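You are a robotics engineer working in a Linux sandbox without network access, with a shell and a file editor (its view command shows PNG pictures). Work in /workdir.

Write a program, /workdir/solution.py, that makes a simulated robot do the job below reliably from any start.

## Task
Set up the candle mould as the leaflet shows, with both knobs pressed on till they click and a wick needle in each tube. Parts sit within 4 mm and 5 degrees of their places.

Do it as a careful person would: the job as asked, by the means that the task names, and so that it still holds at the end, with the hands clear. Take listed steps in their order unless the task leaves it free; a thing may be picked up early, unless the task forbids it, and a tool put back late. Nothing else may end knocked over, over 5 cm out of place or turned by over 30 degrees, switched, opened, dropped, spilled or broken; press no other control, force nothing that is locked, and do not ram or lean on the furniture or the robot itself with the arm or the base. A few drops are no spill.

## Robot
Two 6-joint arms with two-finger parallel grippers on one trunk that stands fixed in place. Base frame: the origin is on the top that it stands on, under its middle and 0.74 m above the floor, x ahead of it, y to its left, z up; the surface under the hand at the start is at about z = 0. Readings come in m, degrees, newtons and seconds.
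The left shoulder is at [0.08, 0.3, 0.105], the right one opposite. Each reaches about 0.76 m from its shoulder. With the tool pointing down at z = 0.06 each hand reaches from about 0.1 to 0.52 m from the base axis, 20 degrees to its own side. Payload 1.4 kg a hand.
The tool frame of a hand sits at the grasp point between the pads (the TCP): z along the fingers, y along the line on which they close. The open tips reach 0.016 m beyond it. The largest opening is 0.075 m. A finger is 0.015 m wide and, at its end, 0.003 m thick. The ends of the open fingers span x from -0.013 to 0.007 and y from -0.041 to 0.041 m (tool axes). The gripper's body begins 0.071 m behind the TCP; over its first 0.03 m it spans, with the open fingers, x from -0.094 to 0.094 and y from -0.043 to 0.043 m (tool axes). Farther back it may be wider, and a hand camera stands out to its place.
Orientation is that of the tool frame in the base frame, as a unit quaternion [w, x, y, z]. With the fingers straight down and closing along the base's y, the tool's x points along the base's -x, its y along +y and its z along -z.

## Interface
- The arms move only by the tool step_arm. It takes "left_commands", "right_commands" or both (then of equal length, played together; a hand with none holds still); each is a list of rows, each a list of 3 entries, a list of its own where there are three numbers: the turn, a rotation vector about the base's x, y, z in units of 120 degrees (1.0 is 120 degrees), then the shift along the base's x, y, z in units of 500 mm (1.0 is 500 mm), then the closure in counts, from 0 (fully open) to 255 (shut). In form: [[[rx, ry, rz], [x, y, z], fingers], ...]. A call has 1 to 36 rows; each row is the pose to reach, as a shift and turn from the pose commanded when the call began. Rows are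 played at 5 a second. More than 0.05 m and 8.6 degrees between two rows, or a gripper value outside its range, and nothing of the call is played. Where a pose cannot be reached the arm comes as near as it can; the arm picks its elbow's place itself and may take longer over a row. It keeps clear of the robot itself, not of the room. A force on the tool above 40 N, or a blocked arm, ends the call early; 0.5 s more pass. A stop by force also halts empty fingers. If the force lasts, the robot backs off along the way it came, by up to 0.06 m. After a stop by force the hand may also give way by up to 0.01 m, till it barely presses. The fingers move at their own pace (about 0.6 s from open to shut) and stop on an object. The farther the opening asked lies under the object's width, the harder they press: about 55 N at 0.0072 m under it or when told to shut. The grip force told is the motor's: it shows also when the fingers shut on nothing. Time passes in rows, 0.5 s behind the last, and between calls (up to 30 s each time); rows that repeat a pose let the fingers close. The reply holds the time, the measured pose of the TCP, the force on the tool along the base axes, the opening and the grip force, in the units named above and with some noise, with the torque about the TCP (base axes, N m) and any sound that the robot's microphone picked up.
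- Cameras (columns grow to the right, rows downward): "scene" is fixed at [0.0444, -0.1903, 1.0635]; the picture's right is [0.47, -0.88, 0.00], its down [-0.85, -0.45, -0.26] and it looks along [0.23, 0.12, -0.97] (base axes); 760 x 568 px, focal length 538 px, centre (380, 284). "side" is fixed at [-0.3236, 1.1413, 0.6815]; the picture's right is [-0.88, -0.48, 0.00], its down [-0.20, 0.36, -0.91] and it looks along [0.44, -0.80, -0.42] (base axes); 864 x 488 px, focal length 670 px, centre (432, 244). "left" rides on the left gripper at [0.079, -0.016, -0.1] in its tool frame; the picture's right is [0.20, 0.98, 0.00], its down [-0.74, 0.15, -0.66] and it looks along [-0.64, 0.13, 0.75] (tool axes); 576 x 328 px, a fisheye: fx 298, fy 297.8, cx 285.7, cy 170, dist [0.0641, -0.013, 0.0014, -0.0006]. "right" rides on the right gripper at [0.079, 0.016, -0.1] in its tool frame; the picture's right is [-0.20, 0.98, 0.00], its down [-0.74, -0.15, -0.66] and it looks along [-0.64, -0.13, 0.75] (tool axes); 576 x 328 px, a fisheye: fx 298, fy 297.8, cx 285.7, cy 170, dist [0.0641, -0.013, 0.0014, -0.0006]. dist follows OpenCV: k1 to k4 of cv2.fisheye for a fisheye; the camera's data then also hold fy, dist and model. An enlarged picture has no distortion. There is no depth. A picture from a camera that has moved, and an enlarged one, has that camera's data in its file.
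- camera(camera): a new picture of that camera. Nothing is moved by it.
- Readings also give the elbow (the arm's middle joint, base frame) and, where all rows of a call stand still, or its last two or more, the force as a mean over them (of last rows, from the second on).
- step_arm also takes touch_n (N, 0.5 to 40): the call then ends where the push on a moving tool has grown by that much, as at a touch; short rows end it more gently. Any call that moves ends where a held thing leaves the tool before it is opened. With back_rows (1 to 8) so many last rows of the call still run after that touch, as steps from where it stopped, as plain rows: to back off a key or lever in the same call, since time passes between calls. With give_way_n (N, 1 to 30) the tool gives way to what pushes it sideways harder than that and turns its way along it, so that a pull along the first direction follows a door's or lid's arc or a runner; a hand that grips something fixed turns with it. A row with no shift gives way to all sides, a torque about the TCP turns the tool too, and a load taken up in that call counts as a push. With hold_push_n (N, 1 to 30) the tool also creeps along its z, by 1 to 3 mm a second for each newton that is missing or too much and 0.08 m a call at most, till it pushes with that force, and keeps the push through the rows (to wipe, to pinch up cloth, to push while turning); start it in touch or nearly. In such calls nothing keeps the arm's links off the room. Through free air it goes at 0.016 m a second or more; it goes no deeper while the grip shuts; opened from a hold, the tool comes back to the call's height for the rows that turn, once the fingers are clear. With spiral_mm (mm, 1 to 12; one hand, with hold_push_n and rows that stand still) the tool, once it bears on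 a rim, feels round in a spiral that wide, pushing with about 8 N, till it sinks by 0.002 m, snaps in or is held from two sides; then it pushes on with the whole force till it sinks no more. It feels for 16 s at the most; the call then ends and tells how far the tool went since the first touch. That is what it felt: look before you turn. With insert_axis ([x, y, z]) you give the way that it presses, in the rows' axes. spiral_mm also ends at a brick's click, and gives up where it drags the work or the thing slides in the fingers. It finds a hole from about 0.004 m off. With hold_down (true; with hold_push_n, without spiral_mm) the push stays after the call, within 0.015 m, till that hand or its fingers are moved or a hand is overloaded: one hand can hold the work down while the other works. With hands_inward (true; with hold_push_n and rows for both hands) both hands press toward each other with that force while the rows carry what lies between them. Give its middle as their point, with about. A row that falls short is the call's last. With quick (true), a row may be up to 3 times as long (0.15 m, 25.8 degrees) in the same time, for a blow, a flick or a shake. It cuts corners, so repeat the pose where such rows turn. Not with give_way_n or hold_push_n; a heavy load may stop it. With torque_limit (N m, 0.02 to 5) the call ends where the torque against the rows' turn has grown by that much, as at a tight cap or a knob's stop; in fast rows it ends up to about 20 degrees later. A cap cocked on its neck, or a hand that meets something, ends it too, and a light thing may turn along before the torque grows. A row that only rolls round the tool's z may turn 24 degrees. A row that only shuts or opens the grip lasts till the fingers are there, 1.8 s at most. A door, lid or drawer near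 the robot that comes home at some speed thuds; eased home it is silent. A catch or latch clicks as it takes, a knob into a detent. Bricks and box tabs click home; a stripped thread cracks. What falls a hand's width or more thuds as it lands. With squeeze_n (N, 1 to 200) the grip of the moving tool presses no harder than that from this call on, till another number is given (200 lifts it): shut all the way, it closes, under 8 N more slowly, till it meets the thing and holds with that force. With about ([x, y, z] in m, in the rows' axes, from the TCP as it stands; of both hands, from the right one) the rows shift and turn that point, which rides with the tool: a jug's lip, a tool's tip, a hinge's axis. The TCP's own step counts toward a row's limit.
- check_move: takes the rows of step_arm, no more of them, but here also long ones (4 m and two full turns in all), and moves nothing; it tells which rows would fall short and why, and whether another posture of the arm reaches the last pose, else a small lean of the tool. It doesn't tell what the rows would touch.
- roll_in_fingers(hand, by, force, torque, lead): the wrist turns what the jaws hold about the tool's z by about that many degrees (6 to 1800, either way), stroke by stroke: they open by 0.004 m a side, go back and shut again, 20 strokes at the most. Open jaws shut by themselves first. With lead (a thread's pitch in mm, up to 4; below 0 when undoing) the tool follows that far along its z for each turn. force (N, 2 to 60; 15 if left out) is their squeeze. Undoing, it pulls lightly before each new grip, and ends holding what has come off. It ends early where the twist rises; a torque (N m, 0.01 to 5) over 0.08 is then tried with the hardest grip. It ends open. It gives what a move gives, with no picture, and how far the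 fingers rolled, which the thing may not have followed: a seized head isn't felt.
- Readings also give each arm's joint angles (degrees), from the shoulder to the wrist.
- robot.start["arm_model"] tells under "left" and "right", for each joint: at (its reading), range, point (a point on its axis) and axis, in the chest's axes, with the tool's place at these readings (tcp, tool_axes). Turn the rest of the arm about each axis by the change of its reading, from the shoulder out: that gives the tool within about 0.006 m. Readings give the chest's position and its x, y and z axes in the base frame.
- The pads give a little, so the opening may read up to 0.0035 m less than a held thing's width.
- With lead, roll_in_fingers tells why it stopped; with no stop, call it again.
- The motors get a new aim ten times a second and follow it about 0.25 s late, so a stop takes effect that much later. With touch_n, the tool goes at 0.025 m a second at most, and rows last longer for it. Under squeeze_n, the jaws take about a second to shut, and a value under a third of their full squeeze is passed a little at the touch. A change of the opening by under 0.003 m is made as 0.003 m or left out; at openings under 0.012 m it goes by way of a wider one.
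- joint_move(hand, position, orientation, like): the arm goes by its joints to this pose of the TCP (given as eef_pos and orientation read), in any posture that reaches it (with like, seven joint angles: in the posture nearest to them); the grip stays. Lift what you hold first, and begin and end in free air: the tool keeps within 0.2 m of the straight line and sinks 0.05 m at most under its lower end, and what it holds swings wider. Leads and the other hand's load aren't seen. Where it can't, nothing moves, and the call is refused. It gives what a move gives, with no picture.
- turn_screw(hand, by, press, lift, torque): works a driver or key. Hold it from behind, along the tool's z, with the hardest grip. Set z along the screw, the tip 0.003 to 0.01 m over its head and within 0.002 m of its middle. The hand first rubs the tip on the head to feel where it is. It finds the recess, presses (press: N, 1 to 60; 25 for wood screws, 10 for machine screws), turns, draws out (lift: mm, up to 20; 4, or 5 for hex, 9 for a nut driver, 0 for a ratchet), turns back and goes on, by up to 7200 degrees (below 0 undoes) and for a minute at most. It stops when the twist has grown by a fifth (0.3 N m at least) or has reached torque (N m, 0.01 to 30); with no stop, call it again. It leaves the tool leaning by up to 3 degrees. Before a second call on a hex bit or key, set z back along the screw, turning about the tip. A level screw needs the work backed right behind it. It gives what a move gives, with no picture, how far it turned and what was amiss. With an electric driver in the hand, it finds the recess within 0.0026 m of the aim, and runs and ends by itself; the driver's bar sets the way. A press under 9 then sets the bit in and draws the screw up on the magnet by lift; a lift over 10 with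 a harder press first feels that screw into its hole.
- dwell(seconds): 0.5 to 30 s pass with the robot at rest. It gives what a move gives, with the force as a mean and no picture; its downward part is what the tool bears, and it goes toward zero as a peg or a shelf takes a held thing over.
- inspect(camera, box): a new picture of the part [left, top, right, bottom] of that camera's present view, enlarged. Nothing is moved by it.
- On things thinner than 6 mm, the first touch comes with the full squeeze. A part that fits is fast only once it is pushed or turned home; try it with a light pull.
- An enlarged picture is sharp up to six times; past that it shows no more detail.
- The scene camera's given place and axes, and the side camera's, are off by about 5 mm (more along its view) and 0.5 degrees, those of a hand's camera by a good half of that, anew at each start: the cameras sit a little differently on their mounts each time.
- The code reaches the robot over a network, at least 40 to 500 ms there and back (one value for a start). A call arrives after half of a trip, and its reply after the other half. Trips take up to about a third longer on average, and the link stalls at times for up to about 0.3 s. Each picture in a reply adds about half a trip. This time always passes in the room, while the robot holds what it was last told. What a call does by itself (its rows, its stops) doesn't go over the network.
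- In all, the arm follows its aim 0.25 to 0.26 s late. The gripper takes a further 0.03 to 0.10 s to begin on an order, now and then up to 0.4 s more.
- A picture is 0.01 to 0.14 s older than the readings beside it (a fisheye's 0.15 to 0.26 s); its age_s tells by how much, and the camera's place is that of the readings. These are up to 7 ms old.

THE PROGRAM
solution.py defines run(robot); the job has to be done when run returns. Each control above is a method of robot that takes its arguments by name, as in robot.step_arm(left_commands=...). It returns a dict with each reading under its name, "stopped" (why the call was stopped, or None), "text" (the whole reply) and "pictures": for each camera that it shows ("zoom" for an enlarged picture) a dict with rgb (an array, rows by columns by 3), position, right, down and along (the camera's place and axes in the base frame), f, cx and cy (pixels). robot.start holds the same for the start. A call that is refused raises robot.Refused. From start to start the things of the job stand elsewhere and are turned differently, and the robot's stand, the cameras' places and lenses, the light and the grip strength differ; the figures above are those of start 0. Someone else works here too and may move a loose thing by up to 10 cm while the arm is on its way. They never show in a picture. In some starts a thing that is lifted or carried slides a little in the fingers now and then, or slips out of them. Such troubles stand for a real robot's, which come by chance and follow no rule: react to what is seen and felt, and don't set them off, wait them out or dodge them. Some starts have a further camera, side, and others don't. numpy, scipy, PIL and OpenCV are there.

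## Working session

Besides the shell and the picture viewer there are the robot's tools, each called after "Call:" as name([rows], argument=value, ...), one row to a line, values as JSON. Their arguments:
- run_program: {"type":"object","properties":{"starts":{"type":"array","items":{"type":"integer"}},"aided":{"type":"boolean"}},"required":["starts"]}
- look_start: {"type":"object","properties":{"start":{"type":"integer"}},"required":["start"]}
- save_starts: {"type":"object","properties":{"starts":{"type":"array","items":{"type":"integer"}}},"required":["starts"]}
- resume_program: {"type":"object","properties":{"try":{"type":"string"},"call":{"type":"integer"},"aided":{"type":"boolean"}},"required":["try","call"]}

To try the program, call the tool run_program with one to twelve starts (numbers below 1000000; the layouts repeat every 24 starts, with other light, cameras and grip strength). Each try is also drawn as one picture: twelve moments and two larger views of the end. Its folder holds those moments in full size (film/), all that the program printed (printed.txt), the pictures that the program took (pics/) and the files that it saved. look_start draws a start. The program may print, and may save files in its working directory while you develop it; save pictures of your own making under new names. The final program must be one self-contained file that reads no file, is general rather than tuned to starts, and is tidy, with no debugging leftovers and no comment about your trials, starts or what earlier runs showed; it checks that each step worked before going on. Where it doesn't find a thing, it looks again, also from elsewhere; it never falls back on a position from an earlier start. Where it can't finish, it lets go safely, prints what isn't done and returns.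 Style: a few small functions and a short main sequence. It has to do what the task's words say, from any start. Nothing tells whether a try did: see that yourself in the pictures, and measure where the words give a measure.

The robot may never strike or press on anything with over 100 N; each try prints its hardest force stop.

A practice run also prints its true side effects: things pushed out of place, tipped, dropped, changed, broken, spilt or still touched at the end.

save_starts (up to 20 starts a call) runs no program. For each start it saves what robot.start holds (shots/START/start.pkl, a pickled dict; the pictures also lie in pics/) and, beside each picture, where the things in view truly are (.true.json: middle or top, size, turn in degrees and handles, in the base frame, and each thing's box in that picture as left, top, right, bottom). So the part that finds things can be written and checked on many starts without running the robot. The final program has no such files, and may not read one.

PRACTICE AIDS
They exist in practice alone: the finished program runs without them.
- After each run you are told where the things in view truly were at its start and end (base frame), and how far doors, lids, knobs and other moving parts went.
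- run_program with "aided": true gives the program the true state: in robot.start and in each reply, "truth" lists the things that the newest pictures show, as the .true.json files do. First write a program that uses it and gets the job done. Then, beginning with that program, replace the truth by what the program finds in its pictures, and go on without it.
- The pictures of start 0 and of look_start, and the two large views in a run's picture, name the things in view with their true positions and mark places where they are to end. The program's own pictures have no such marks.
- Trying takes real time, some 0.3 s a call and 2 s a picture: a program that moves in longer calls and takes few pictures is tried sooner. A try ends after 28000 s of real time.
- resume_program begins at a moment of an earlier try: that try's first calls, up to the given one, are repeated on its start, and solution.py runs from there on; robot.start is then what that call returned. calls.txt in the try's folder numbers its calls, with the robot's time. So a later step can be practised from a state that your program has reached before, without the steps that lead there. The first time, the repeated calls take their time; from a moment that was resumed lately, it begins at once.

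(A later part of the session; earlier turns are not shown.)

View /workdir/pics/a.png

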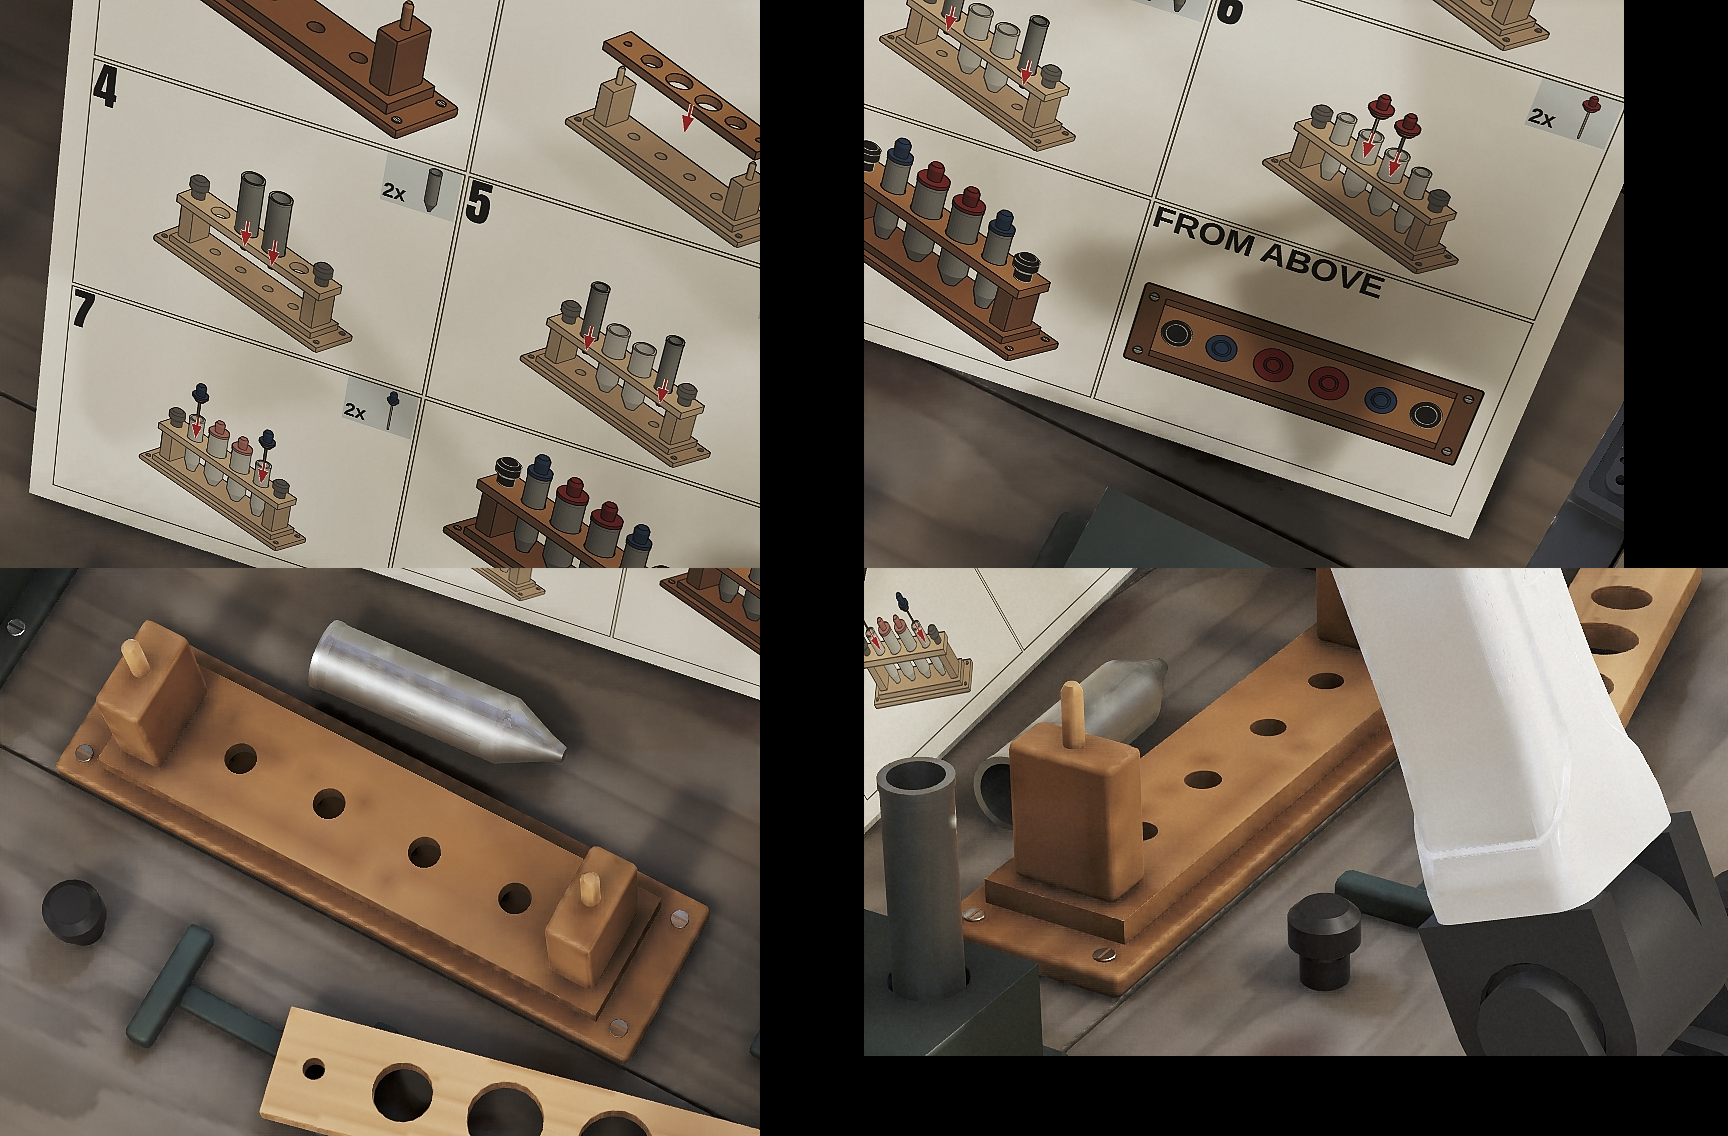

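View /workdir/runs/003_start0/film.png

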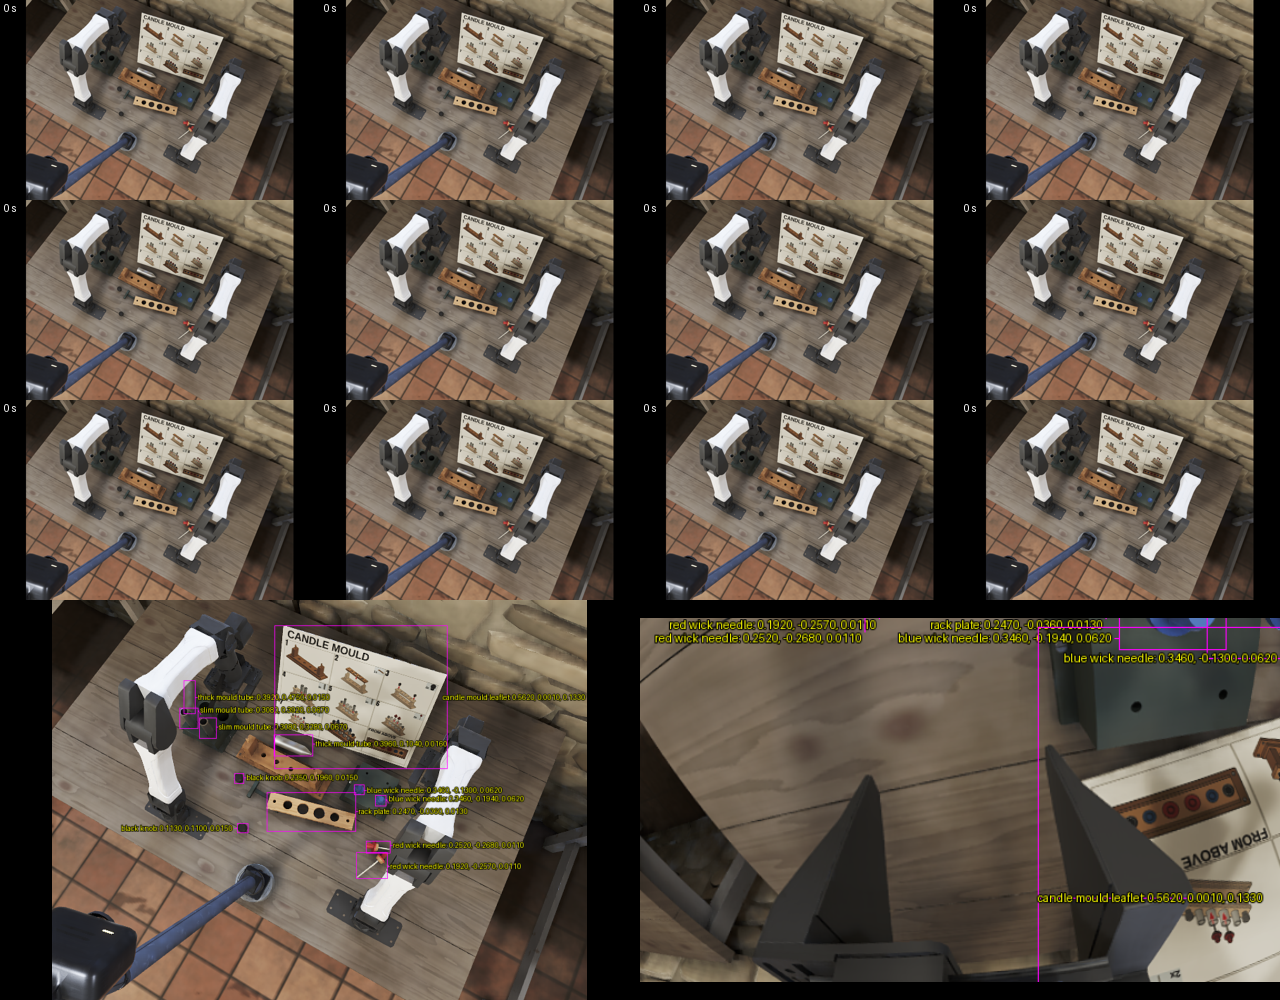

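```bash
cd /workdir; cat > solution.py <<'E'
import numpy as np,time,os
def run(robot):
    t=time.time()
    rows=[[[0,0,0],[0,0,0.02*(i+1)/0.5],0] for i in range(4)]
    r=robot.step_arm(left_commands=rows)
    print(time.time()-t,r['text'],list(r),list(r['pictures']));t=time.time()
    r=robot.step_arm(left_commands=[[[0,0,0],[0,0,0],0]]*3)
    print(time.time()-t,r['text'],list(r['pictures']));t=time.time()
    r=robot.camera(camera='left')
    print(time.time()-t,r['text'],list(r),list(r['pictures']));t=time.time()
    r=robot.inspect(camera='left',box=[100,0,476,214])
    print(time.time()-t,r['text'],list(r),{k:(v.shape if k=='rgb' else v) for k,v in r['pictures']['zoom'].items()});t=time.time()
    r=robot.dwell(seconds=1)
    print(time.time()-t,r['text'],list(r['pictures']));t=time.time()
    r=robot.check_move(left_commands=[[[0,0,0],[0.3/0.5,0,0],0]])
    print(time.time()-t,r);t=time.time()
    r=robot.joint_move(hand='left',position=[0.3,0.3,0.25],orientation=[0,0.2588,0.9659,0])
    print(time.time()-t,r['text'],list(r['pictures']));t=time.time()
    r=robot.step_arm(left_commands=[[[0,0,0],[0,0,0],255]]*4,right_commands=[[[0,0,0],[0,0,0],128]]*4)
    print(time.time()-t,r['text'],list(r['pictures']));t=time.time()
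    for i in range(3):
        r=robot.camera(camera='scene');print(time.time()-t);t=time.time()
        r=robot.camera(camera='left');print(time.time()-t);t=time.time()
    r=robot.camera(camera='right')
    r=robot.inspect(camera='side',box=[150,100,450,400])
    print(os.cpu_count(),os.getcwd(),dir(robot))
E
```

```text
(no output)
```

Call:
run_program(starts=[0])

```text
start 0: the program crashed; ended at 4 s after 7 calls; force stops 0; side effects: none; picture: runs/004_start0/film.png
truly, at the start (base frame, m): rack plate middle [0.247, -0.036, 0.013], turned -76.0 degrees; slim mould tube middle [0.308, 0.392, 0.067], turned -90.0 degrees; blue wick needle middle [0.346, -0.13, 0.062], turned -90.0 degrees; slim mould tube middle [0.308, 0.328, 0.067], turned -90.0 degrees; blue wick needle middle [0.346, -0.194, 0.062], turned -90.0 degrees; thick mould tube middle [0.392, 0.475, 0.015], turned -58.0 degrees; red wick needle middle [0.192, -0.257, 0.011], turned 68.0 degrees; thick mould tube middle [0.396, 0.104, 0.016], turned -176.0 degrees; red wick needle middle [0.252, -0.268, 0.011], turned -160.0 degrees; black knob middle [0.235, 0.196, 0.015], turned 159.0 degrees; black knob middle [0.113, 0.11, 0.015], turned -138.0 degrees; candle mould leaflet middle [0.562, 0.001, 0.133], turned -82.0 degrees
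truly, at the end (base frame, m): rack plate middle [0.247, -0.036, 0.013], turned -76.0 degrees; slim mould tube middle [0.308, 0.392, 0.067], turned -90.0 degrees; blue wick needle middle [0.346, -0.13, 0.062], turned -90.0 degrees; slim mould tube middle [0.308, 0.328, 0.067], turned -90.0 degrees; blue wick needle middle [0.346, -0.194, 0.062], turned -90.0 degrees; thick mould tube middle [0.392, 0.475, 0.015], turned -58.0 degrees; red wick needle middle [0.192, -0.257, 0.011], turned 68.0 degrees; thick mould tube middle [0.396, 0.104, 0.016], turned -176.0 degrees; red wick needle middle [0.252, -0.268, 0.011], turned -160.0 degrees; black knob middle [0.235, 0.196, 0.015], turned 159.0 degrees; black knob middle [0.113, 0.11, 0.015], turned -138.0 degrees; candle mould leaflet middle [0.562, 0.001, 0.133], turned -82.0 degrees
2992, 0.343]
left joints allow a turn about the tool's z of: [120.0, -120.0]
chest position: [0.0001, -0.0, 0.1049]
chest axes: [[1.0, 0.0, 0.0], [0.0, 1.0, 0.0], [0.0, 0.0, 1.0]] []
0.5463333129882812 taken ['stopped', 'text', 'taken', 'pictures'] ['left']
0.549915075302124 1.22 times; it has an f, cx and cy of its own ['stopped', 'text', '1.22 times; it has an f, cx and cy of its own', 'pictures'] {'position': array([0.3165, 0.2805, 0.2507]), 'right': array([-2.012e-01,  9.796e-01,  8.000e-04]), 'down': array([0.7482, 0.1532, 0.6455]), 'along': array([ 0.6322,  0.1304, -0.7637]), 'f': 362.5, 'cx': 283.2, 'cy': 388.1, 'age_s': 0.231, 'rgb': (576, 576, 3)}
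0.2772848606109619 time_s: 3.9
left_eef_pos: [0.3945, 0.2964, 0.1491]
left_orientation: [-0.007, 0.0, 1.0, -0.002]
left_force: [-0.6, 0.0, -1.4]
left_mean force: [-0.5, -0.09, -0.41]
left_moment: [-0.03, -0.02, 0.03]
left_finger_gap: 0.075
left_gripper_force: 0.1
left_joint angles: [0.4, 25.5, 0.0, 67.9, 87.4, 89.8, 0.4]
left_elbow: [0.1939, 0.2988, 0.3429]
right_eef_pos: [0.3966, -0.2965, 0.1222]
right_orientation: [-0.012, -0.007, 1.0, 0.003]
right_force: [-0.4, -0.4, -0.7]
right_mean force: [0.09, -0.08, 0.07]
right_moment: [-0.01, 0.02, 0.03]
right_finger_gap: 0.075
right_gripper_force: 0.0
right_joint angles: [0.4, 25.9, 0.0, 73.6, 82.0, 89.7, -0.3]
right_elbow: [0.195, -0.2992, 0.343]
chest position: [0.0001, -0.0, 0.1049]
chest axes: [[1.0, 0.0, 0.0], [0.0, 1.0, 0.0], [0.0, 0.0, 1.0]] []
0.07483124732971191 {'stopped': None, 'text': 'left hand would fall short: row 1 (row 1: joint 4 at its end (1 is at the shoulder); short by 0.296 m and 0.0 degrees; no clear posture reaches the last pose from here)', 'left hand would fall short': 'row 1 (row 1: joint 4 at its end (1 is at the shoulder); short by 0.296 m and 0.0 degrees; no clear posture reaches the last pose from here)', 'pictures': {}}
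Traceback (most recent call last):
  File "solution.py", line 17, in run
    r=robot.joint_move(hand='left',position=[0.3,0.3,0.25],orientation=[0,0.2588,0.9659,0])
Refused: it found no way there; nothing moved
```

```bash
cd /workdir; d=$(ls -d runs/* | tail -1); cat $d/printed.txt | grep -v "^right_\|^chest"; ls $d/pics; cat $d/calls.txt
```

```text
0.23888421058654785 time_s: 1.0
left_eef_pos: [0.3945, 0.2973, 0.1492]
left_orientation: [-0.007, -0.001, 1.0, -0.002]
left_force: [0.8, 0.5, 0.0]
left_moment: [0.0, -0.01, 0.06]
left_finger_gap: 0.075
left_gripper_force: 0.1
left_joint angles: [0.3, 25.5, 0.0, 67.9, 87.4, 89.8, 0.4]
left_elbow: [0.1939, 0.2988, 0.3429]
left hand out of reach, approached as far as the arm can: row 2 (row 2: joint 4 at its end (1 is at the shoulder); short by 0.008 m and 0.0 degrees)
left joints allow a turn about the tool's z of: [120.0, -120.0]
0.2166290283203125 time_s: 2.1
left_eef_pos: [0.3944, 0.2964, 0.149]
left_orientation: [-0.007, 0.0, 1.0, -0.002]
left_force: [-0.5, -0.3, -0.4]
left_mean force: [-0.6, 0.05, -0.58]
left_moment: [0.0, -0.01, 0.0]
left_finger_gap: 0.075
left_gripper_force: 0.0
left_joint angles: [0.4, 25.5, 0.0, 67.9, 87.4, 89.8, 0.4]
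left_elbow: [0.1939, 0.2988, 0.3429]
left joints allow a turn about the tool's z of: [120.0, -120.0]
0.5463333129882812 taken ['stopped', 'text', 'taken', 'pictures'] ['left']
0.549915075302124 1.22 times; it has an f, cx and cy of its own ['stopped', 'text', '1.22 times; it has an f, cx and cy of its own', 'pictures'] {'position': array([0.3165, 0.2805, 0.2507]), 'right': array([-2.012e-01,  9.796e-01,  8.000e-04]), 'down': array([0.7482, 0.1532, 0.6455]), 'along': array([ 0.6322,  0.1304, -0.7637]), 'f': 362.5, 'cx': 283.2, 'cy': 388.1, 'age_s': 0.231, 'rgb': (576, 576, 3)}
0.2772848606109619 time_s: 3.9
left_eef_pos: [0.3945, 0.2964, 0.1491]
left_orientation: [-0.007, 0.0, 1.0, -0.002]
left_force: [-0.6, 0.0, -1.4]
left_mean force: [-0.5, -0.09, -0.41]
left_moment: [-0.03, -0.02, 0.03]
left_finger_gap: 0.075
left_gripper_force: 0.1
left_joint angles: [0.4, 25.5, 0.0, 67.9, 87.4, 89.8, 0.4]
left_elbow: [0.1939, 0.2988, 0.3429]
0.07483124732971191 {'stopped': None, 'text': 'left hand would fall short: row 1 (row 1: joint 4 at its end (1 is at the shoulder); short by 0.296 m and 0.0 degrees; no clear posture reaches the last pose from here)', 'left hand would fall short': 'row 1 (row 1: joint 4 at its end (1 is at the shoulder); short by 0.296 m and 0.0 degrees; no clear posture reaches the last pose from here)', 'pictures': {}}
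Traceback (most recent call last):
  File "solution.py", line 17, in run
    r=robot.joint_move(hand='left',position=[0.3,0.3,0.25],orientation=[0,0.2588,0.9659,0])
Refused: it found no way there; nothing moved
000_left.json
000_left.png
000_right.json
000_right.png
000_scene.json
000_scene.png
000_side.json
000_side.png
003_left.json
003_left.png
004_zoom.json
004_zoom.png
1 1.0 s step_arm
2 2.1 s step_arm
3 2.2 s camera
4 2.3 s inspect
5 3.9 s dwell
6 3.9 s check_move
```

```bash
cd /workdir; cat > kin0.py <<'E'
import numpy as np,pickle
from scipy.spatial.transform import Rotation as Rot
np.set_printoptions(precision=4,suppress=True,linewidth=160)
def zero_model(m,chest):
    idx=[0,1,3,4,5,6]
    P=np.array(m['point'])[idx]+chest;A=np.array(m['axis'])[idx];A/=np.linalg.norm(A,axis=1)[:,None]
    at=np.radians(np.array(m['at'])[idx])
    tcp=np.array(m['tcp'])+chest;R=np.array(m['tool_axes']).T
    return P,A,at,tcp,R
def move(P,A,tcp,R,dq):
    P=P.copy();A=A.copy()
    for i in range(6):
        r=Rot.from_rotvec(A[i]*dq[i]).as_matrix()
        tcp=P[i]+r@(tcp-P[i]);R=r@R
        for j in range(i+1,6):
            P[j]=P[i]+r@(P[j]-P[i]);A[j]=r@A[j]
    return P,A,tcp,R
if __name__=='__main__':
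  for s in (0,8,9,23):
    d=pickle.load(open(f'shots/{s}/start.pkl','rb'))
    for h in ('left','right'):
        P,A,at,tcp,R=zero_model(d['arm_model'][h],np.array([0,0,0.105]))
        P,A,tcp,R=move(P,A,tcp,R,np.radians([0,0,90,0,90,0])-at)
        if s==0 or (s,h) in((9,'right'),(23,'left')): print(s,h,np.degrees(at));print(np.c_[P,A]);print(tcp,R.T.ravel())
E
python3 kin0.py
```

```text
0 left [ 0.41 25.11 75.8  80.28 89.78  0.44]
[[ 0.06    0.3     0.0641  0.      0.     -1.    ]
 [ 0.08    0.2999  0.105  -0.0001  1.      0.    ]
 [ 0.08    0.2999  0.369  -0.0001  1.     -0.    ]
 [ 0.3249  0.2999  0.4291 -0.0001  1.     -0.    ]
 [ 0.3989  0.3     0.4686 -0.0001 -0.      1.    ]
 [ 0.4342  0.3     0.4292 -1.     -0.0001 -0.0001]]
[0.5653 0.3    0.3852] [ 0.0001 -0.     -1.     -0.0001  1.      0.0001  1.      0.0001  0.0001]
0 right [ 0.41 25.88 73.62 81.96 89.68 -0.32]
[[ 0.06   -0.3     0.0641  0.      0.      1.    ]
 [ 0.08   -0.2999  0.105  -0.      1.      0.    ]
 [ 0.0799 -0.3     0.3691 -0.      1.      0.    ]
 [ 0.3249 -0.3     0.429  -0.      1.     -0.    ]
 [ 0.3988 -0.2999  0.4686  0.0001 -0.     -1.    ]
 [ 0.4341 -0.2999  0.4291  1.      0.      0.0001]]
[ 0.5652 -0.3     0.3851] [ 0.      0.0001 -1.     -0.      1.      0.      1.      0.      0.0001]
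9 right [-61.99  21.33  79.98  78.17  90.27 -61.85]
[[ 0.06   -0.3     0.0641  0.      0.      1.    ]
 [ 0.08   -0.3     0.105   0.      1.      0.    ]
 [ 0.08   -0.3     0.369   0.      1.      0.    ]
 [ 0.325  -0.3     0.429   0.      1.      0.    ]
 [ 0.3989 -0.3     0.4686 -0.0002  0.     -1.    ]
 [ 0.4343 -0.3001  0.429   1.      0.     -0.0001]]
[ 0.5653 -0.3     0.385 ] [-0.0001 -0.     -1.     -0.      1.     -0.      1.0001  0.     -0.0001]
23 left [-63.3    0.43 105.38  73.84  90.56 -63.  ]
[[ 0.06    0.3     0.0641  0.      0.     -1.    ]
 [ 0.08    0.3     0.105   0.0001  1.      0.    ]
 [ 0.08    0.3     0.369   0.0001  1.     -0.    ]
 [ 0.325   0.2999  0.429   0.0001  1.      0.    ]
 [ 0.399   0.3     0.4685  0.     -0.      1.    ]
 [ 0.4343  0.2999  0.4291 -1.      0.0002  0.    ]]
[0.5653 0.2999 0.385 ] [-0.0001  0.0001 -1.      0.0002  1.      0.      1.     -0.0002 -0.    ]
```

```bash
cd /workdir; cat > core0.py <<'E'
import numpy as np,pickle,time
from scipy.spatial.transform import Rotation as Rot
SIGN={'left':-1,'right':1}
LO=np.radians([-148,-88,2,-88,2,-118]);HI=np.radians([173,118,175,88,178,118])
R0=np.array([[0,0,1.],[0,1,0],[-1,0,0]])
def rot(axis,a):
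    a=np.asarray(a,float);c,s=np.cos(a),np.sin(a);i,j=(axis+1)%3,(axis+2)%3
    R=np.zeros(a.shape+(3,3));R[...,axis,axis]=1;R[...,i,i]=c;R[...,j,j]=c;R[...,i,j]=-s;R[...,j,i]=s
    return R
def fk(side,q,full=False):
    s=SIGN[side];q=np.asarray(q,float)
    R1=rot(2,s*q[...,0]);b=np.array([0.06,-0.3*s,0.105])
    p2=b+R1@[0.02,0,0];R2=R1@rot(1,q[...,1]);p3=p2+R2@[0,0,0.264]
    R3=R2@rot(1,q[...,2]-np.pi/2);p4=p3+R3@[0.245,0,0.06]
    R4=R3@rot(1,q[...,3]);p5=p4+R4@[0.074,0,0]
    R5=R4@rot(2,-s*(q[...,4]-np.pi/2));R6=R5@rot(0,s*q[...,5])
    p=p5+R6@[0.1663,0,-0.044]
    if full: return p,R6@R0,[b+0*p,p2,p3,p4,p5,p5],[s*R1[...,2],R2[...,1],R3[...,1],R4[...,1],-s*R5[...,2],s*R6[...,0]]
    return p,R6@R0
def ik(side,p,R):
    s=SIGN[side];R6=R@R0.T
    w=p-R6@[0.1663,0,-0.044]-[0.06,-0.3*s,0.105]
    yaw=np.arctan2(w[...,1],w[...,0]);M=rot(2,-yaw)@R6
    pitch=np.arctan2(-M[...,2,0],M[...,0,0]);pitch=np.where(pitch<-2,pitch+2*np.pi,pitch)
    side_=np.arcsin(np.clip(M[...,1,0],-1,1));roll=np.arctan2(-M[...,1,2],M[...,1,1])
    r=np.hypot(w[...,0],w[...,1])-0.02-0.074*np.cos(pitch);z=w[...,2]+0.074*np.sin(pitch)
    a,b=0.264,np.hypot(0.245,0.06);d=np.hypot(r,z)
    c=(d*d-a*a-b*b)/(2*a*b);bend=np.arccos(np.clip(c,-1,1))
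    q2=np.arctan2(r,z)-np.arctan2(b*np.sin(bend),a+b*np.cos(bend));q3=bend+np.arctan2(0.06,0.245)
    q=np.stack([s*yaw,q2,q3,pitch-q2-q3+np.pi/2,np.pi/2-s*side_,s*roll],-1)
    m=np.minimum(q-LO,HI-q).min(-1);m=np.minimum(m,np.where(c<1,bend-0.3,-1))
    return q,np.degrees(m)
def quat2R(q): return Rot.from_quat([q[1],q[2],q[3],q[0]]).as_matrix()
def tool(yaw,tilt=0,roll=0,lean=0):
    "yaw of the arm plane, tilt outward, roll about the tool axis, lean sideways (deg)"
    y,t,r,l=np.radians([yaw,tilt,roll,lean])
    return rot(2,y)@rot(1,np.pi/2-t)@rot(2,l)@rot(0,r)@R0
class Arm:
    def __init__(s,robot,side):
        s.r=robot;s.side=side;s.grip=0;s.read(robot.start);s.cp,s.cR=s.p.copy(),s.R.copy()
    def read(s,r):
        s.last=r;s.p=np.array(r[s.side+'_eef_pos']);s.R=quat2R(r[s.side+'_orientation'])
        s.q=np.radians(np.delete(r[s.side+'_joint angles'],2));s.f=np.array(r[s.side+'_force']);s.gap=r[s.side+'_finger_gap']
    def play(s,poses,**kw):
        for k in range(0,len(poses),36):
            ch=poses[k:k+36]
            rows=[[list(Rot.from_matrix(R@s.cR.T).as_rotvec()/np.radians(120)),list((p-s.cp)/0.5),s.grip] for p,R in ch]
            r=s.r.step_arm(**{s.side+'_commands':rows},**kw);s.read(r);s.cp,s.cR=ch[-1]
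            if r['stopped'] or 'reach' in r['text']: print('!!',r['stopped'],[l for l in r['text'].split('\n') if 'reach' in l])
        return r
    def line(s,p,R=None,step=0.025,hold=0,**kw):
        R=s.cR if R is None else R;p=np.array(p,float)
        v=Rot.from_matrix(R@s.cR.T).as_rotvec();n=int(max(np.linalg.norm(p-s.cp)/step,np.degrees(np.linalg.norm(v))/6))+1
        return s.play([(s.cp+(p-s.cp)*t,Rot.from_rotvec(v*t).as_matrix()@s.cR) for t in list(np.arange(1,n+1)/n)+[1]*hold],**kw)
    def joint(s,*qs,hold=0):
        q0=ik(s.side,s.cp,s.cR)[0];P=[]
        for q in qs:
            n=2
            while 1:
                p,R=fk(s.side,q0+(q-q0)*np.linspace(0,1,n)[:,None])
                if np.linalg.norm(np.diff(p,axis=0),axis=1).max()<0.04 and Rot.from_matrix(R[1:]@R[:-1].transpose(0,2,1)).magnitude().max()<np.radians(7.5): break
                n+=1
            P+=list(zip(p[1:],R[1:]));q0=q
        return s.play(P+[P[-1]]*hold)
E
cat > t.py <<'E'
from core0 import *
np.set_printoptions(precision=4,suppress=True,linewidth=200)
for s in (0,9,23):
  d=pickle.load(open(f'shots/{s}/start.pkl','rb'))
  for h in SIGN:
    q=np.radians(np.delete(d[h+'_joint angles'],2));p,R=fk(h,q)
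    print(p-d[h+'_eef_pos'],np.degrees(Rot.from_matrix(R@quat2R(d[h+'_orientation']).T).as_rotvec()),np.abs(ik(h,p,R)[0]-q).max())
q=np.random.uniform(LO*.5+HI*.1,HI*.8,(5,6));q[:,2]=1.5;q[:,4]=1;print(np.abs(ik('left',*fk('left',q))[0]-q).max(1))
# reach map: radial range of TCP with margin>4 deg
r=np.arange(0.0,0.8,0.005)
for z in (0.015,0.06,0.12,0.16,0.2,0.25):
    o=f'z={z}: '
    for t in (-45,-30,-15,0,15,30,45,60,75,90):
        q,m=ik('left',np.c_[0.06+r,0.3+0*r,z+0*r],tool(0,t)[None].repeat(len(r),0));g=r[m>4]
        o+=f'{t}:[{g.min():.2f},{g.max():.2f}] ' if len(g) else f'{t}:- '
    print(o)
E
python3 t.py
```

```text
[-0.0001  0.0001  0.0001] [ 0.0376 -0.0591  0.0018] 4.440892098500626e-16
[-0.     -0.0003 -0.    ] [-0.045   0.0104  0.0091] 4.440892098500626e-16
[ 0.0004  0.0004 -0.    ] [0.0334 0.0284 0.0008] 4.440892098500626e-16
[0.     0.0002 0.0002] [-0.0094  0.0297  0.0131] 2.220446049250313e-16
[-0.      0.0002  0.0001] [ 0.0548  0.0113 -0.0418] 9.540979117872439e-18
[ 0.0001 -0.0001  0.0002] [-0.0403 -0.1467 -0.0173] 6.661338147750939e-16
[0. 0. 0. 0. 0.]
z=0.015: -45:[0.00,0.19] -30:[0.00,0.28] -15:[0.00,0.37] 0:[0.00,0.46] 15:[0.01,0.52] 30:[0.07,0.58] 45:[0.14,0.65] 60:[0.29,0.70] 75:[0.35,0.74] 90:[0.53,0.77] 
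z=0.06: -45:[0.00,0.11] -30:[0.00,0.21] -15:[0.01,0.33] 0:[0.02,0.43] 15:[0.03,0.51] 30:[0.05,0.57] 45:[0.12,0.64] 60:[0.18,0.70] 75:[0.33,0.74] 90:[0.47,0.77] 
z=0.12: -45:- -30:- -15:- 0:[0.09,0.36] 15:[0.07,0.48] 30:[0.06,0.55] 45:[0.09,0.61] 60:[0.15,0.68] 75:[0.21,0.73] 90:[0.35,0.76] 
z=0.16: -45:- -30:- -15:- 0:[0.19,0.26] 15:[0.10,0.44] 30:[0.07,0.52] 45:[0.09,0.59] 60:[0.12,0.67] 75:[0.20,0.72] 90:[0.29,0.76] 
z=0.2: -45:- -30:- -15:- 0:- 15:[0.17,0.38] 30:[0.10,0.49] 45:[0.09,0.57] 60:[0.12,0.65] 75:[0.17,0.70] 90:[0.23,0.74] 
z=0.25: -45:- -30:- -15:- 0:- 15:- 30:[0.16,0.44] 45:[0.10,0.53] 60:[0.12,0.61] 75:[0.15,0.68] 90:[0.20,0.73] 
```

```bash
cd /workdir; cat > exp1.py <<'E'
CAM={'left':(np.array([0.079,-0.016,-0.1]),np.array([-0.64,0.13,0.75])),'right':(np.array([0.079,0.016,-0.1]),np.array([-0.64,-0.13,0.75]))}
def proj(c,P):
    d=np.array(P)-c['position'];z=d@c['along'];return np.array([c['cx']+c['f']*(d@c['right'])/z,c['cy']+c['f']*(d@c['down'])/z])
def run(robot):
    T=robot.start['truth'];log=[]
    sl=np.mean([t['centre'] for t in T if t['name'].startswith('slim')],0)
    B=np.array([sl[0]+0.032,sl[1]-0.26,0])
    A={h:Arm(robot,h) for h in SIGN}
    up=np.radians([0,0,85,55,90,0]);park=np.radians([-85,0,85,55,90,0])
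    for a in A.values():
        a.line(a.cp+[0,0,0.02]);u=up.copy();u[0]=a.q[0];a.joint(u,park,hold=2)
    for cam in ('scene','side'):
        c=robot.camera(camera=cam)['pictures'][cam];log.append(('full',cam,c))
        pts=[B+[0,.075,.04],B+[0,-.075,.04],B+[0,.26,.06],B+[0,-.26,.06],B+[-.112,0,0]]+[t['centre'] for t in T if t['name'][:3] in('rac','red','thi','bla')]
        for k,P in enumerate(pts if cam=='scene' else pts[:5]+pts[5:][::2]):
            u,v=proj(c,P);w=max(c['f']*0.125/np.linalg.norm(np.array(P)-c['position']),63);h=w*c['rgb'].shape[0]/c['rgb'].shape[1]
            try: log.append(('zoom',cam,robot.inspect(camera=cam,box=[int(u-w),int(v-h),int(u+w),int(v+h)])['pictures']['zoom']))
            except robot.Refused as e: print(e)
    rng=np.random.default_rng(1)
    for h,a in A.items():
        a.joint(up);n=0
        for _ in range(20000):
            q=rng.uniform(np.radians([-70,-40,40,-40,25,-110]),np.radians([70,60,150,83,155,110]));p,R,J,_=fk(h,q,True)
            cp=p+R@CAM[h][0];d=B+[0,0,0.03]-cp;D=np.linalg.norm(d)
            if not(0.17<p[2] and cp[2]>0.17 and p[0]<0.42 and cp[0]<0.42 and J[4][0]<0.45 and 0.18<D<0.36 and d@R@CAM[h][1]/D>0.96 and np.hypot(*p[:2])>0.17 and np.hypot(*cp[:2])>0.17 and np.hypot(*J[3][:2])>0.17): continue
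            path=fk(h,np.linspace(ik(h,a.cp,a.cR)[0],q,10))[0]
            if path[:,2].min()<0.165 or path[:,0].max()>0.44: continue
            a.joint(q,hold=2);a.read(robot.dwell(seconds=0.5))
            log.append(('hand',h,robot.camera(camera=h)['pictures'][h],a.q.copy(),a.p.copy(),a.R.copy(),q))
            n+=1
            if n==16: break
        print(h,n)
        if h=='left':
            a.joint(ik(h,np.array([0.3,0.2,0.19]),tool(-20,30))[0],hold=2)
            for ax in range(3):
                for st in [1]*6+[-1]*10+[3,3,-3,-3,10,-10]:
                    a.line(a.cp+np.eye(3)[ax]*st/1000,hold=1)
                    print(ax,st,np.round((a.p-a.cp)*1000,1),np.round(np.degrees(a.q-ik(h,a.cp,a.cR)[0]),2),a.f)
        a.joint(up,park)
    pickle.dump((B,T,log),open(f'exp1_{int(B[1]*1000)}_{int(T[0]["centre"][0]*1000)}.pkl','wb'))
E
cat core0.py exp1.py > solution.py
```

```text
(no output)
```

Call:
run_program(starts=[3,20], aided=true)

```text
start 3: the program ran to its end; ended at 197 s after 134 calls; force stops 0; side effects: none; picture: runs/005_start3/film.png
truly, at the start (base frame, m): rack plate middle [0.228, 0.1, 0.018], turned -90.0 degrees; slim mould tube middle [0.308, 0.392, 0.067], turned -90.0 degrees; blue wick needle middle [0.346, -0.13, 0.062], turned -90.0 degrees; slim mould tube middle [0.308, 0.328, 0.067], turned -90.0 degrees; blue wick needle middle [0.346, -0.194, 0.062], turned -90.0 degrees; thick mould tube middle [0.335, 0.262, 0.016], turned 90.0 degrees; red wick needle middle [0.299, -0.059, 0.011], turned -110.0 degrees; thick mould tube middle [0.458, 0.2, 0.016], turned -175.0 degrees; red wick needle middle [0.52, -0.204, 0.011], turned -116.0 degrees; black knob middle [0.147, 0.164, 0.015],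 turned 153.0 degrees; black knob middle [0.463, -0.038, 0.015], turned 3.0 degrees; candle mould leaflet middle [0.633, 0.134, 0.133], turned -90.0 degrees
truly, at the end (base frame, m): rack plate middle [0.228, 0.1, 0.018], turned -90.0 degrees; slim mould tube middle [0.308, 0.392, 0.067], turned -90.0 degrees; blue wick needle middle [0.346, -0.13, 0.062], turned -90.0 degrees; slim mould tube middle [0.308, 0.328, 0.067], turned -90.0 degrees; blue wick needle middle [0.346, -0.194, 0.062], turned -90.0 degrees; thick mould tube middle [0.335, 0.262, 0.016], turned 90.0 degrees; red wick needle middle [0.299, -0.059, 0.011], turned -110.0 degrees; thick mould tube middle [0.458, 0.2, 0.016], turned -175.0 degrees; red wick needle middle [0.52, -0.204, 0.011], turned -116.0 degrees; black knob middle [0.147, 0.164, 0.015], turned 153.0 degrees; black knob middle [0.463, -0.038, 0.015], turned 3.0 degrees
-0.3  -0.32  0.16 -0.19 -0.5  -0.31] [-0.6  0.1 -0.5]
1 -1 [-0.3  0.7  0.5] [-0.34 -0.31  0.22 -0.16 -0.52 -0.43] [-0.5  0.1 -0.5]
1 -1 [-0.7  0.9  0.5] [-0.39 -0.39  0.27 -0.14 -0.54 -0.44] [-0.2  0.1 -0.7]
1 -1 [-1.1  0.3  0.1] [-0.24 -0.38  0.33 -0.12 -0.47 -0.36] [-1.5  0.1 -1.2]
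1 -1 [-1.   0.4 -0.9] [-0.18 -0.27  0.39 -0.1  -0.49 -0.27] [-0.5  0.  -0.2]
1 3 [-0.4 -0.8 -0.9] [ 0.16 -0.01  0.22 -0.16 -0.12  0.17] [-0.4 -0.5 -0.3]
1 3 [ 0.6 -0.5 -0.1] [ 0.    0.05  0.05 -0.24 -0.05  0.12] [-0.3  0.1  0.3]
1 -3 [ 0.1  1.4 -0.1] [-0.44 -0.21  0.22 -0.16 -0.32 -0.33] [ 0.2  0.4 -0.4]
1 -3 [-1.3  0.7 -0.3] [-0.28 -0.37  0.39 -0.1  -0.49 -0.37] [-0.5 -0.4 -0.6]
1 10 [ 1.2 -0.5  0.6] [ 0.01  0.18 -0.16 -0.13 -0.04  0.09] [0.5 0.2 0.5]
1 -10 [-1.7  0.7  0. ] [-0.28 -0.47  0.39  0.1  -0.49 -0.27] [-1.2  0.7 -2. ]
2 1 [-1.   0.3 -1.2] [-0.18 -0.23  0.46 -0.21 -0.39 -0.27] [-1.   0.2  0. ]
2 1 [-0.5  0.4 -1.4] [-0.28 -0.29  0.53 -0.33 -0.49 -0.27] [ 0.1  0.7 -0.7]
2 1 [-0.4  0.3 -1.4] [-0.18 -0.35  0.61 -0.44 -0.39 -0.27] [ 0.2 -0.2  0.2]
2 1 [ 0.1  0.1 -0.9] [-0.28 -0.31  0.58 -0.56 -0.39 -0.27] [ 0.5  0.6 -1. ]
2 1 [-0.2  0.1 -0.5] [-0.28 -0.37  0.46 -0.37 -0.39 -0.27] [-1.2  0.8 -0.7]
2 1 [-0.3  0.  -0.2] [-0.18 -0.33  0.43 -0.39 -0.39 -0.27] [-0.4  0.2 -0.4]
2 -1 [0.1 0.1 0. ] [-0.28 -0.17  0.16 -0.17 -0.39 -0.17] [ 0.1  0.5 -0.8]
2 -1 [ 0.  -0.1  0.7] [-0.18 -0.11 -0.12  0.04 -0.39 -0.17] [ 0.5 -0.1 -0.4]
2 -1 [-0.3 -0.2  0.1] [-0.18 -0.05  0.01  0.06 -0.39 -0.17] [0.7 0.6 0.5]
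2 -1 [-0.3 -0.2  1. ] [-0.18  0.01 -0.27  0.27 -0.39 -0.17] [0.3 0.5 0.3]
2 -1 [ 0.2 -0.3  0.7] [-0.18  0.07 -0.14  0.09 -0.39 -0.17] [ 0.5  0.6 -0.1]
2 -1 [-0.5 -0.4 -0.4] [-0.18  0.13 -0.01  0.   -0.39 -0.17] [0.4 0.2 0.7]
2 -1 [-0.5 -0.4  0.5] [-0.18  0.19 -0.28  0.22 -0.39 -0.17] [ 0.1 -0.6  0. ]
2 -1 [-0.5 -0.2  0.4] [-0.18  0.04 -0.15  0.23 -0.39 -0.17] [0.1 0.2 0.4]
2 -1 [-0.2 -0.4  0.1] [-0.18  0.1  -0.22  0.25 -0.39 -0.17] [ 0.7 -0.2  0.1]
2 -1 [-0.2  0.1 -0.3] [-0.18  0.15 -0.09  0.16 -0.39 -0.17] [ 0.5 -0.5  0.9]
2 3 [-0.3  0.3 -2.8] [-0.18 -0.01  0.62 -0.28 -0.39 -0.17] [ 0.1  0.2 -0.7]
2 3 [ 0.  -0.1 -1.6] [-0.18 -0.19  0.63 -0.53 -0.39 -0.17] [ 0.   0.7 -1. ]
2 -3 [-0.5 -0.3 -0.3] [-0.18 -0.01  0.12  0.02 -0.39 -0.17] [-0.8  0.5 -1.1]
2 -3 [-0.1 -0.2  0.3] [-0.18  0.05 -0.09  0.06 -0.39 -0.17] [ 0.1 -0.2 -0.4]
2 10 [ 0.1  0.3 -1.4] [-0.28 -0.43  0.63 -0.59 -0.39 -0.17] [-0.6 -0.8 -0.8]
2 -10 [-0.1  0.  -0.2] [-0.28  0.15 -0.09  0.16 -0.39 -0.17] [ 0.4 -0.7  0.5]
right 6

start 20: the program ran to its end; ended at 147 s after 134 calls; force stops 0; side effects: none; picture: runs/005_start20/film.png
truly, at the start (base frame, m): rack plate middle [0.435, 0.062, 0.006], turned 92.0 degrees; slim mould tube middle [0.308, 0.392, 0.067], turned -90.0 degrees; blue wick needle middle [0.346, -0.13, 0.062], turned -90.0 degrees; slim mould tube middle [0.308, 0.328, 0.067], turned -90.0 degrees; blue wick needle middle [0.346, -0.194, 0.062], turned -90.0 degrees; thick mould tube middle [0.438, 0.342, 0.016], turned 175.0 degrees; red wick needle middle [0.168, 0.091, 0.011], turned -6.0 degrees; thick mould tube middle [0.218, 0.232, 0.016], turned -12.0 degrees; red wick needle middle [0.236, -0.291, 0.011], turned 174.0 degrees; black knob middle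 [0.247, -0.157, 0.015], turned 3.0 degrees; black knob middle [0.523, -0.091, 0.015], turned -160.0 degrees; candle mould leaflet middle [0.625, 0.183, 0.133], turned -83.0 degrees
truly, at the end (base frame, m): rack plate middle [0.435, 0.062, 0.006], turned 92.0 degrees; slim mould tube middle [0.308, 0.392, 0.067], turned -90.0 degrees; blue wick needle middle [0.346, -0.13, 0.062], turned -90.0 degrees; slim mould tube middle [0.308, 0.328, 0.067], turned -90.0 degrees; blue wick needle middle [0.346, -0.194, 0.062], turned -90.0 degrees; thick mould tube middle [0.438, 0.342, 0.016], turned 175.0 degrees; red wick needle middle [0.168, 0.091, 0.011], turned -6.0 degrees; thick mould tube middle [0.218, 0.232, 0.016], turned -12.0 degrees; red wick needle middle [0.236, -0.291, 0.011], turned 174.0 degrees; black knob middle [0.247, -0.157, 0.015], turned 3.0 degrees; black knob middle [0.523, -0.091, 0.015], turned -160.0 degrees
0.5] [-0.3   0.08 -0.04  0.01 -0.3  -0.41] [-0.3  0.5  0.1]
1 -1 [-0.1  0.5 -0.5] [-0.14 -0.01  0.02  0.04 -0.22 -0.33] [-0.4  0.4 -1. ]
1 -1 [-0.2  0.9 -0.3] [-0.29  0.01  0.07  0.06 -0.24 -0.34] [-0.8  0.2 -1. ]
1 -1 [ 0.6  0.7 -0.4] [-0.34  0.22 -0.17  0.08 -0.37 -0.46] [-0.7  0.5 -0.2]
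1 -1 [ 0.3  0.9 -0.3] [-0.28  0.13 -0.11  0.1  -0.29 -0.37] [-0.5  0.4 -0.4]
1 3 [ 0.5 -0.8  0. ] [ 0.16  0.29 -0.18  0.04 -0.02  0.07] [ 0.5 -0.1  0.3]
1 3 [ 1.6 -0.9  0.2] [ 0.2   0.55 -0.35 -0.04  0.25  0.12] [ 0.7 -0.7  0.6]
1 -3 [1.3 0.8 0. ] [-0.24  0.29 -0.18  0.04 -0.02 -0.23] [ 0.6  0.  -1.2]
1 -3 [0.  0.8 0. ] [-0.18  0.03 -0.11  0.1  -0.19 -0.27] [-0.1  0.5 -1. ]
1 10 [ 2.5 -0.6  0.7] [ 0.01  0.58 -0.56 -0.03  0.16 -0.21] [ 1.  -0.4  0. ]
1 -10 [-0.3 -0.1 -0.7] [ 0.02  0.23 -0.11  0.1  -0.09  0.03] [ 0.3  0.9 -0.7]
2 1 [ 0.4 -0.4 -0.9] [ 0.02  0.17  0.06 -0.01 -0.09 -0.07] [-0.7  1.   0.1]
2 1 [ 0.9 -0.5 -0.4] [-0.08  0.21 -0.07 -0.13 -0.09 -0.07] [0.2 0.6 0.2]
2 1 [ 0.9 -0.1 -1.4] [-0.08  0.15  0.21 -0.34 -0.09 -0.07] [-0.1  0.5 -0.6]
2 1 [ 0.8  0.1 -0.8] [-0.18  0.09  0.08 -0.16 -0.09 -0.17] [-0.7 -0.2 -0.1]
2 1 [ 0.5  0.  -0.3] [-0.18  0.03  0.06 -0.17 -0.09 -0.17] [-1.2  0.6  0.4]
2 1 [ 0.3  0.  -0.8] [-0.08  0.07  0.23 -0.19 -0.09 -0.17] [-0.1 -0.5 -1. ]
2 -1 [ 0.2 -0.4  0.1] [ 0.02  0.03 -0.04  0.03 -0.09 -0.07] [ 0.1 -0.3  0. ]
2 -1 [ 0.1 -0.7  0.4] [ 0.12  0.09 -0.22  0.14 -0.09  0.03] [ 0.6 -1.3  0.2]
2 -1 [-0.3 -0.3 -0.1] [ 0.12  0.15 -0.19  0.26 -0.09  0.03] [ 0.5 -0.1  0.5]
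2 -1 [-0.4  0.3 -0.9] [-0.08  0.21 -0.07  0.17 -0.09 -0.07] [ 1.2  0.3 -0.4]
2 -1 [ 0.2  0.6 -0.8] [-0.18  0.27 -0.14  0.19 -0.09 -0.17] [ 0.7 -0.1  0.4]
2 -1 [ 0.3  0.5 -0.5] [-0.08  0.23 -0.21  0.2  -0.09 -0.17] [0.4 0.1 0.7]
2 -1 [-0.3  0.3 -0.7] [-0.08  0.29 -0.18  0.32 -0.09 -0.17] [ 0.8 -0.5 -0.2]
2 -1 [-0.4  0.  -0.8] [-0.08  0.24 -0.15  0.23 -0.09 -0.07] [ 0.9 -0.3  0.7]
2 -1 [-0.4  0.   0.1] [-0.08  0.3  -0.42  0.45 -0.09 -0.17] [-0.5  0.   0.1]
2 -1 [ 0.   0.1 -0.1] [-0.08  0.35 -0.29  0.36 -0.09 -0.07] [0.  0.3 0.3]
2 3 [-0.2  0.8 -3.1] [-0.18  0.19  0.52 -0.18 -0.09 -0.17] [-0.9  0.7 -0.2]
2 3 [ 0.   0.4 -2.5] [-0.08  0.01  0.53 -0.33 -0.09 -0.17] [-0.5 -0.4  0. ]
2 -3 [ 0.6 -0.4  0.9] [ 0.02  0.19 -0.28  0.12 -0.09 -0.07] [1.1 0.6 0.6]
2 -3 [ 0.1 -0.6 -0.1] [ 0.02  0.35 -0.19  0.16 -0.09 -0.07] [1.  0.6 0.3]
2 10 [-0.4 -1.3 -1.7] [ 0.32 -0.03  0.43 -0.29  0.01  0.13] [0.4 0.  0.1]
2 -10 [-1.5 -0.8 -0.4] [ 0.32  0.15 -0.09  0.46  0.11  0.23] [ 1.1 -0.6  1.2]
right 6
```

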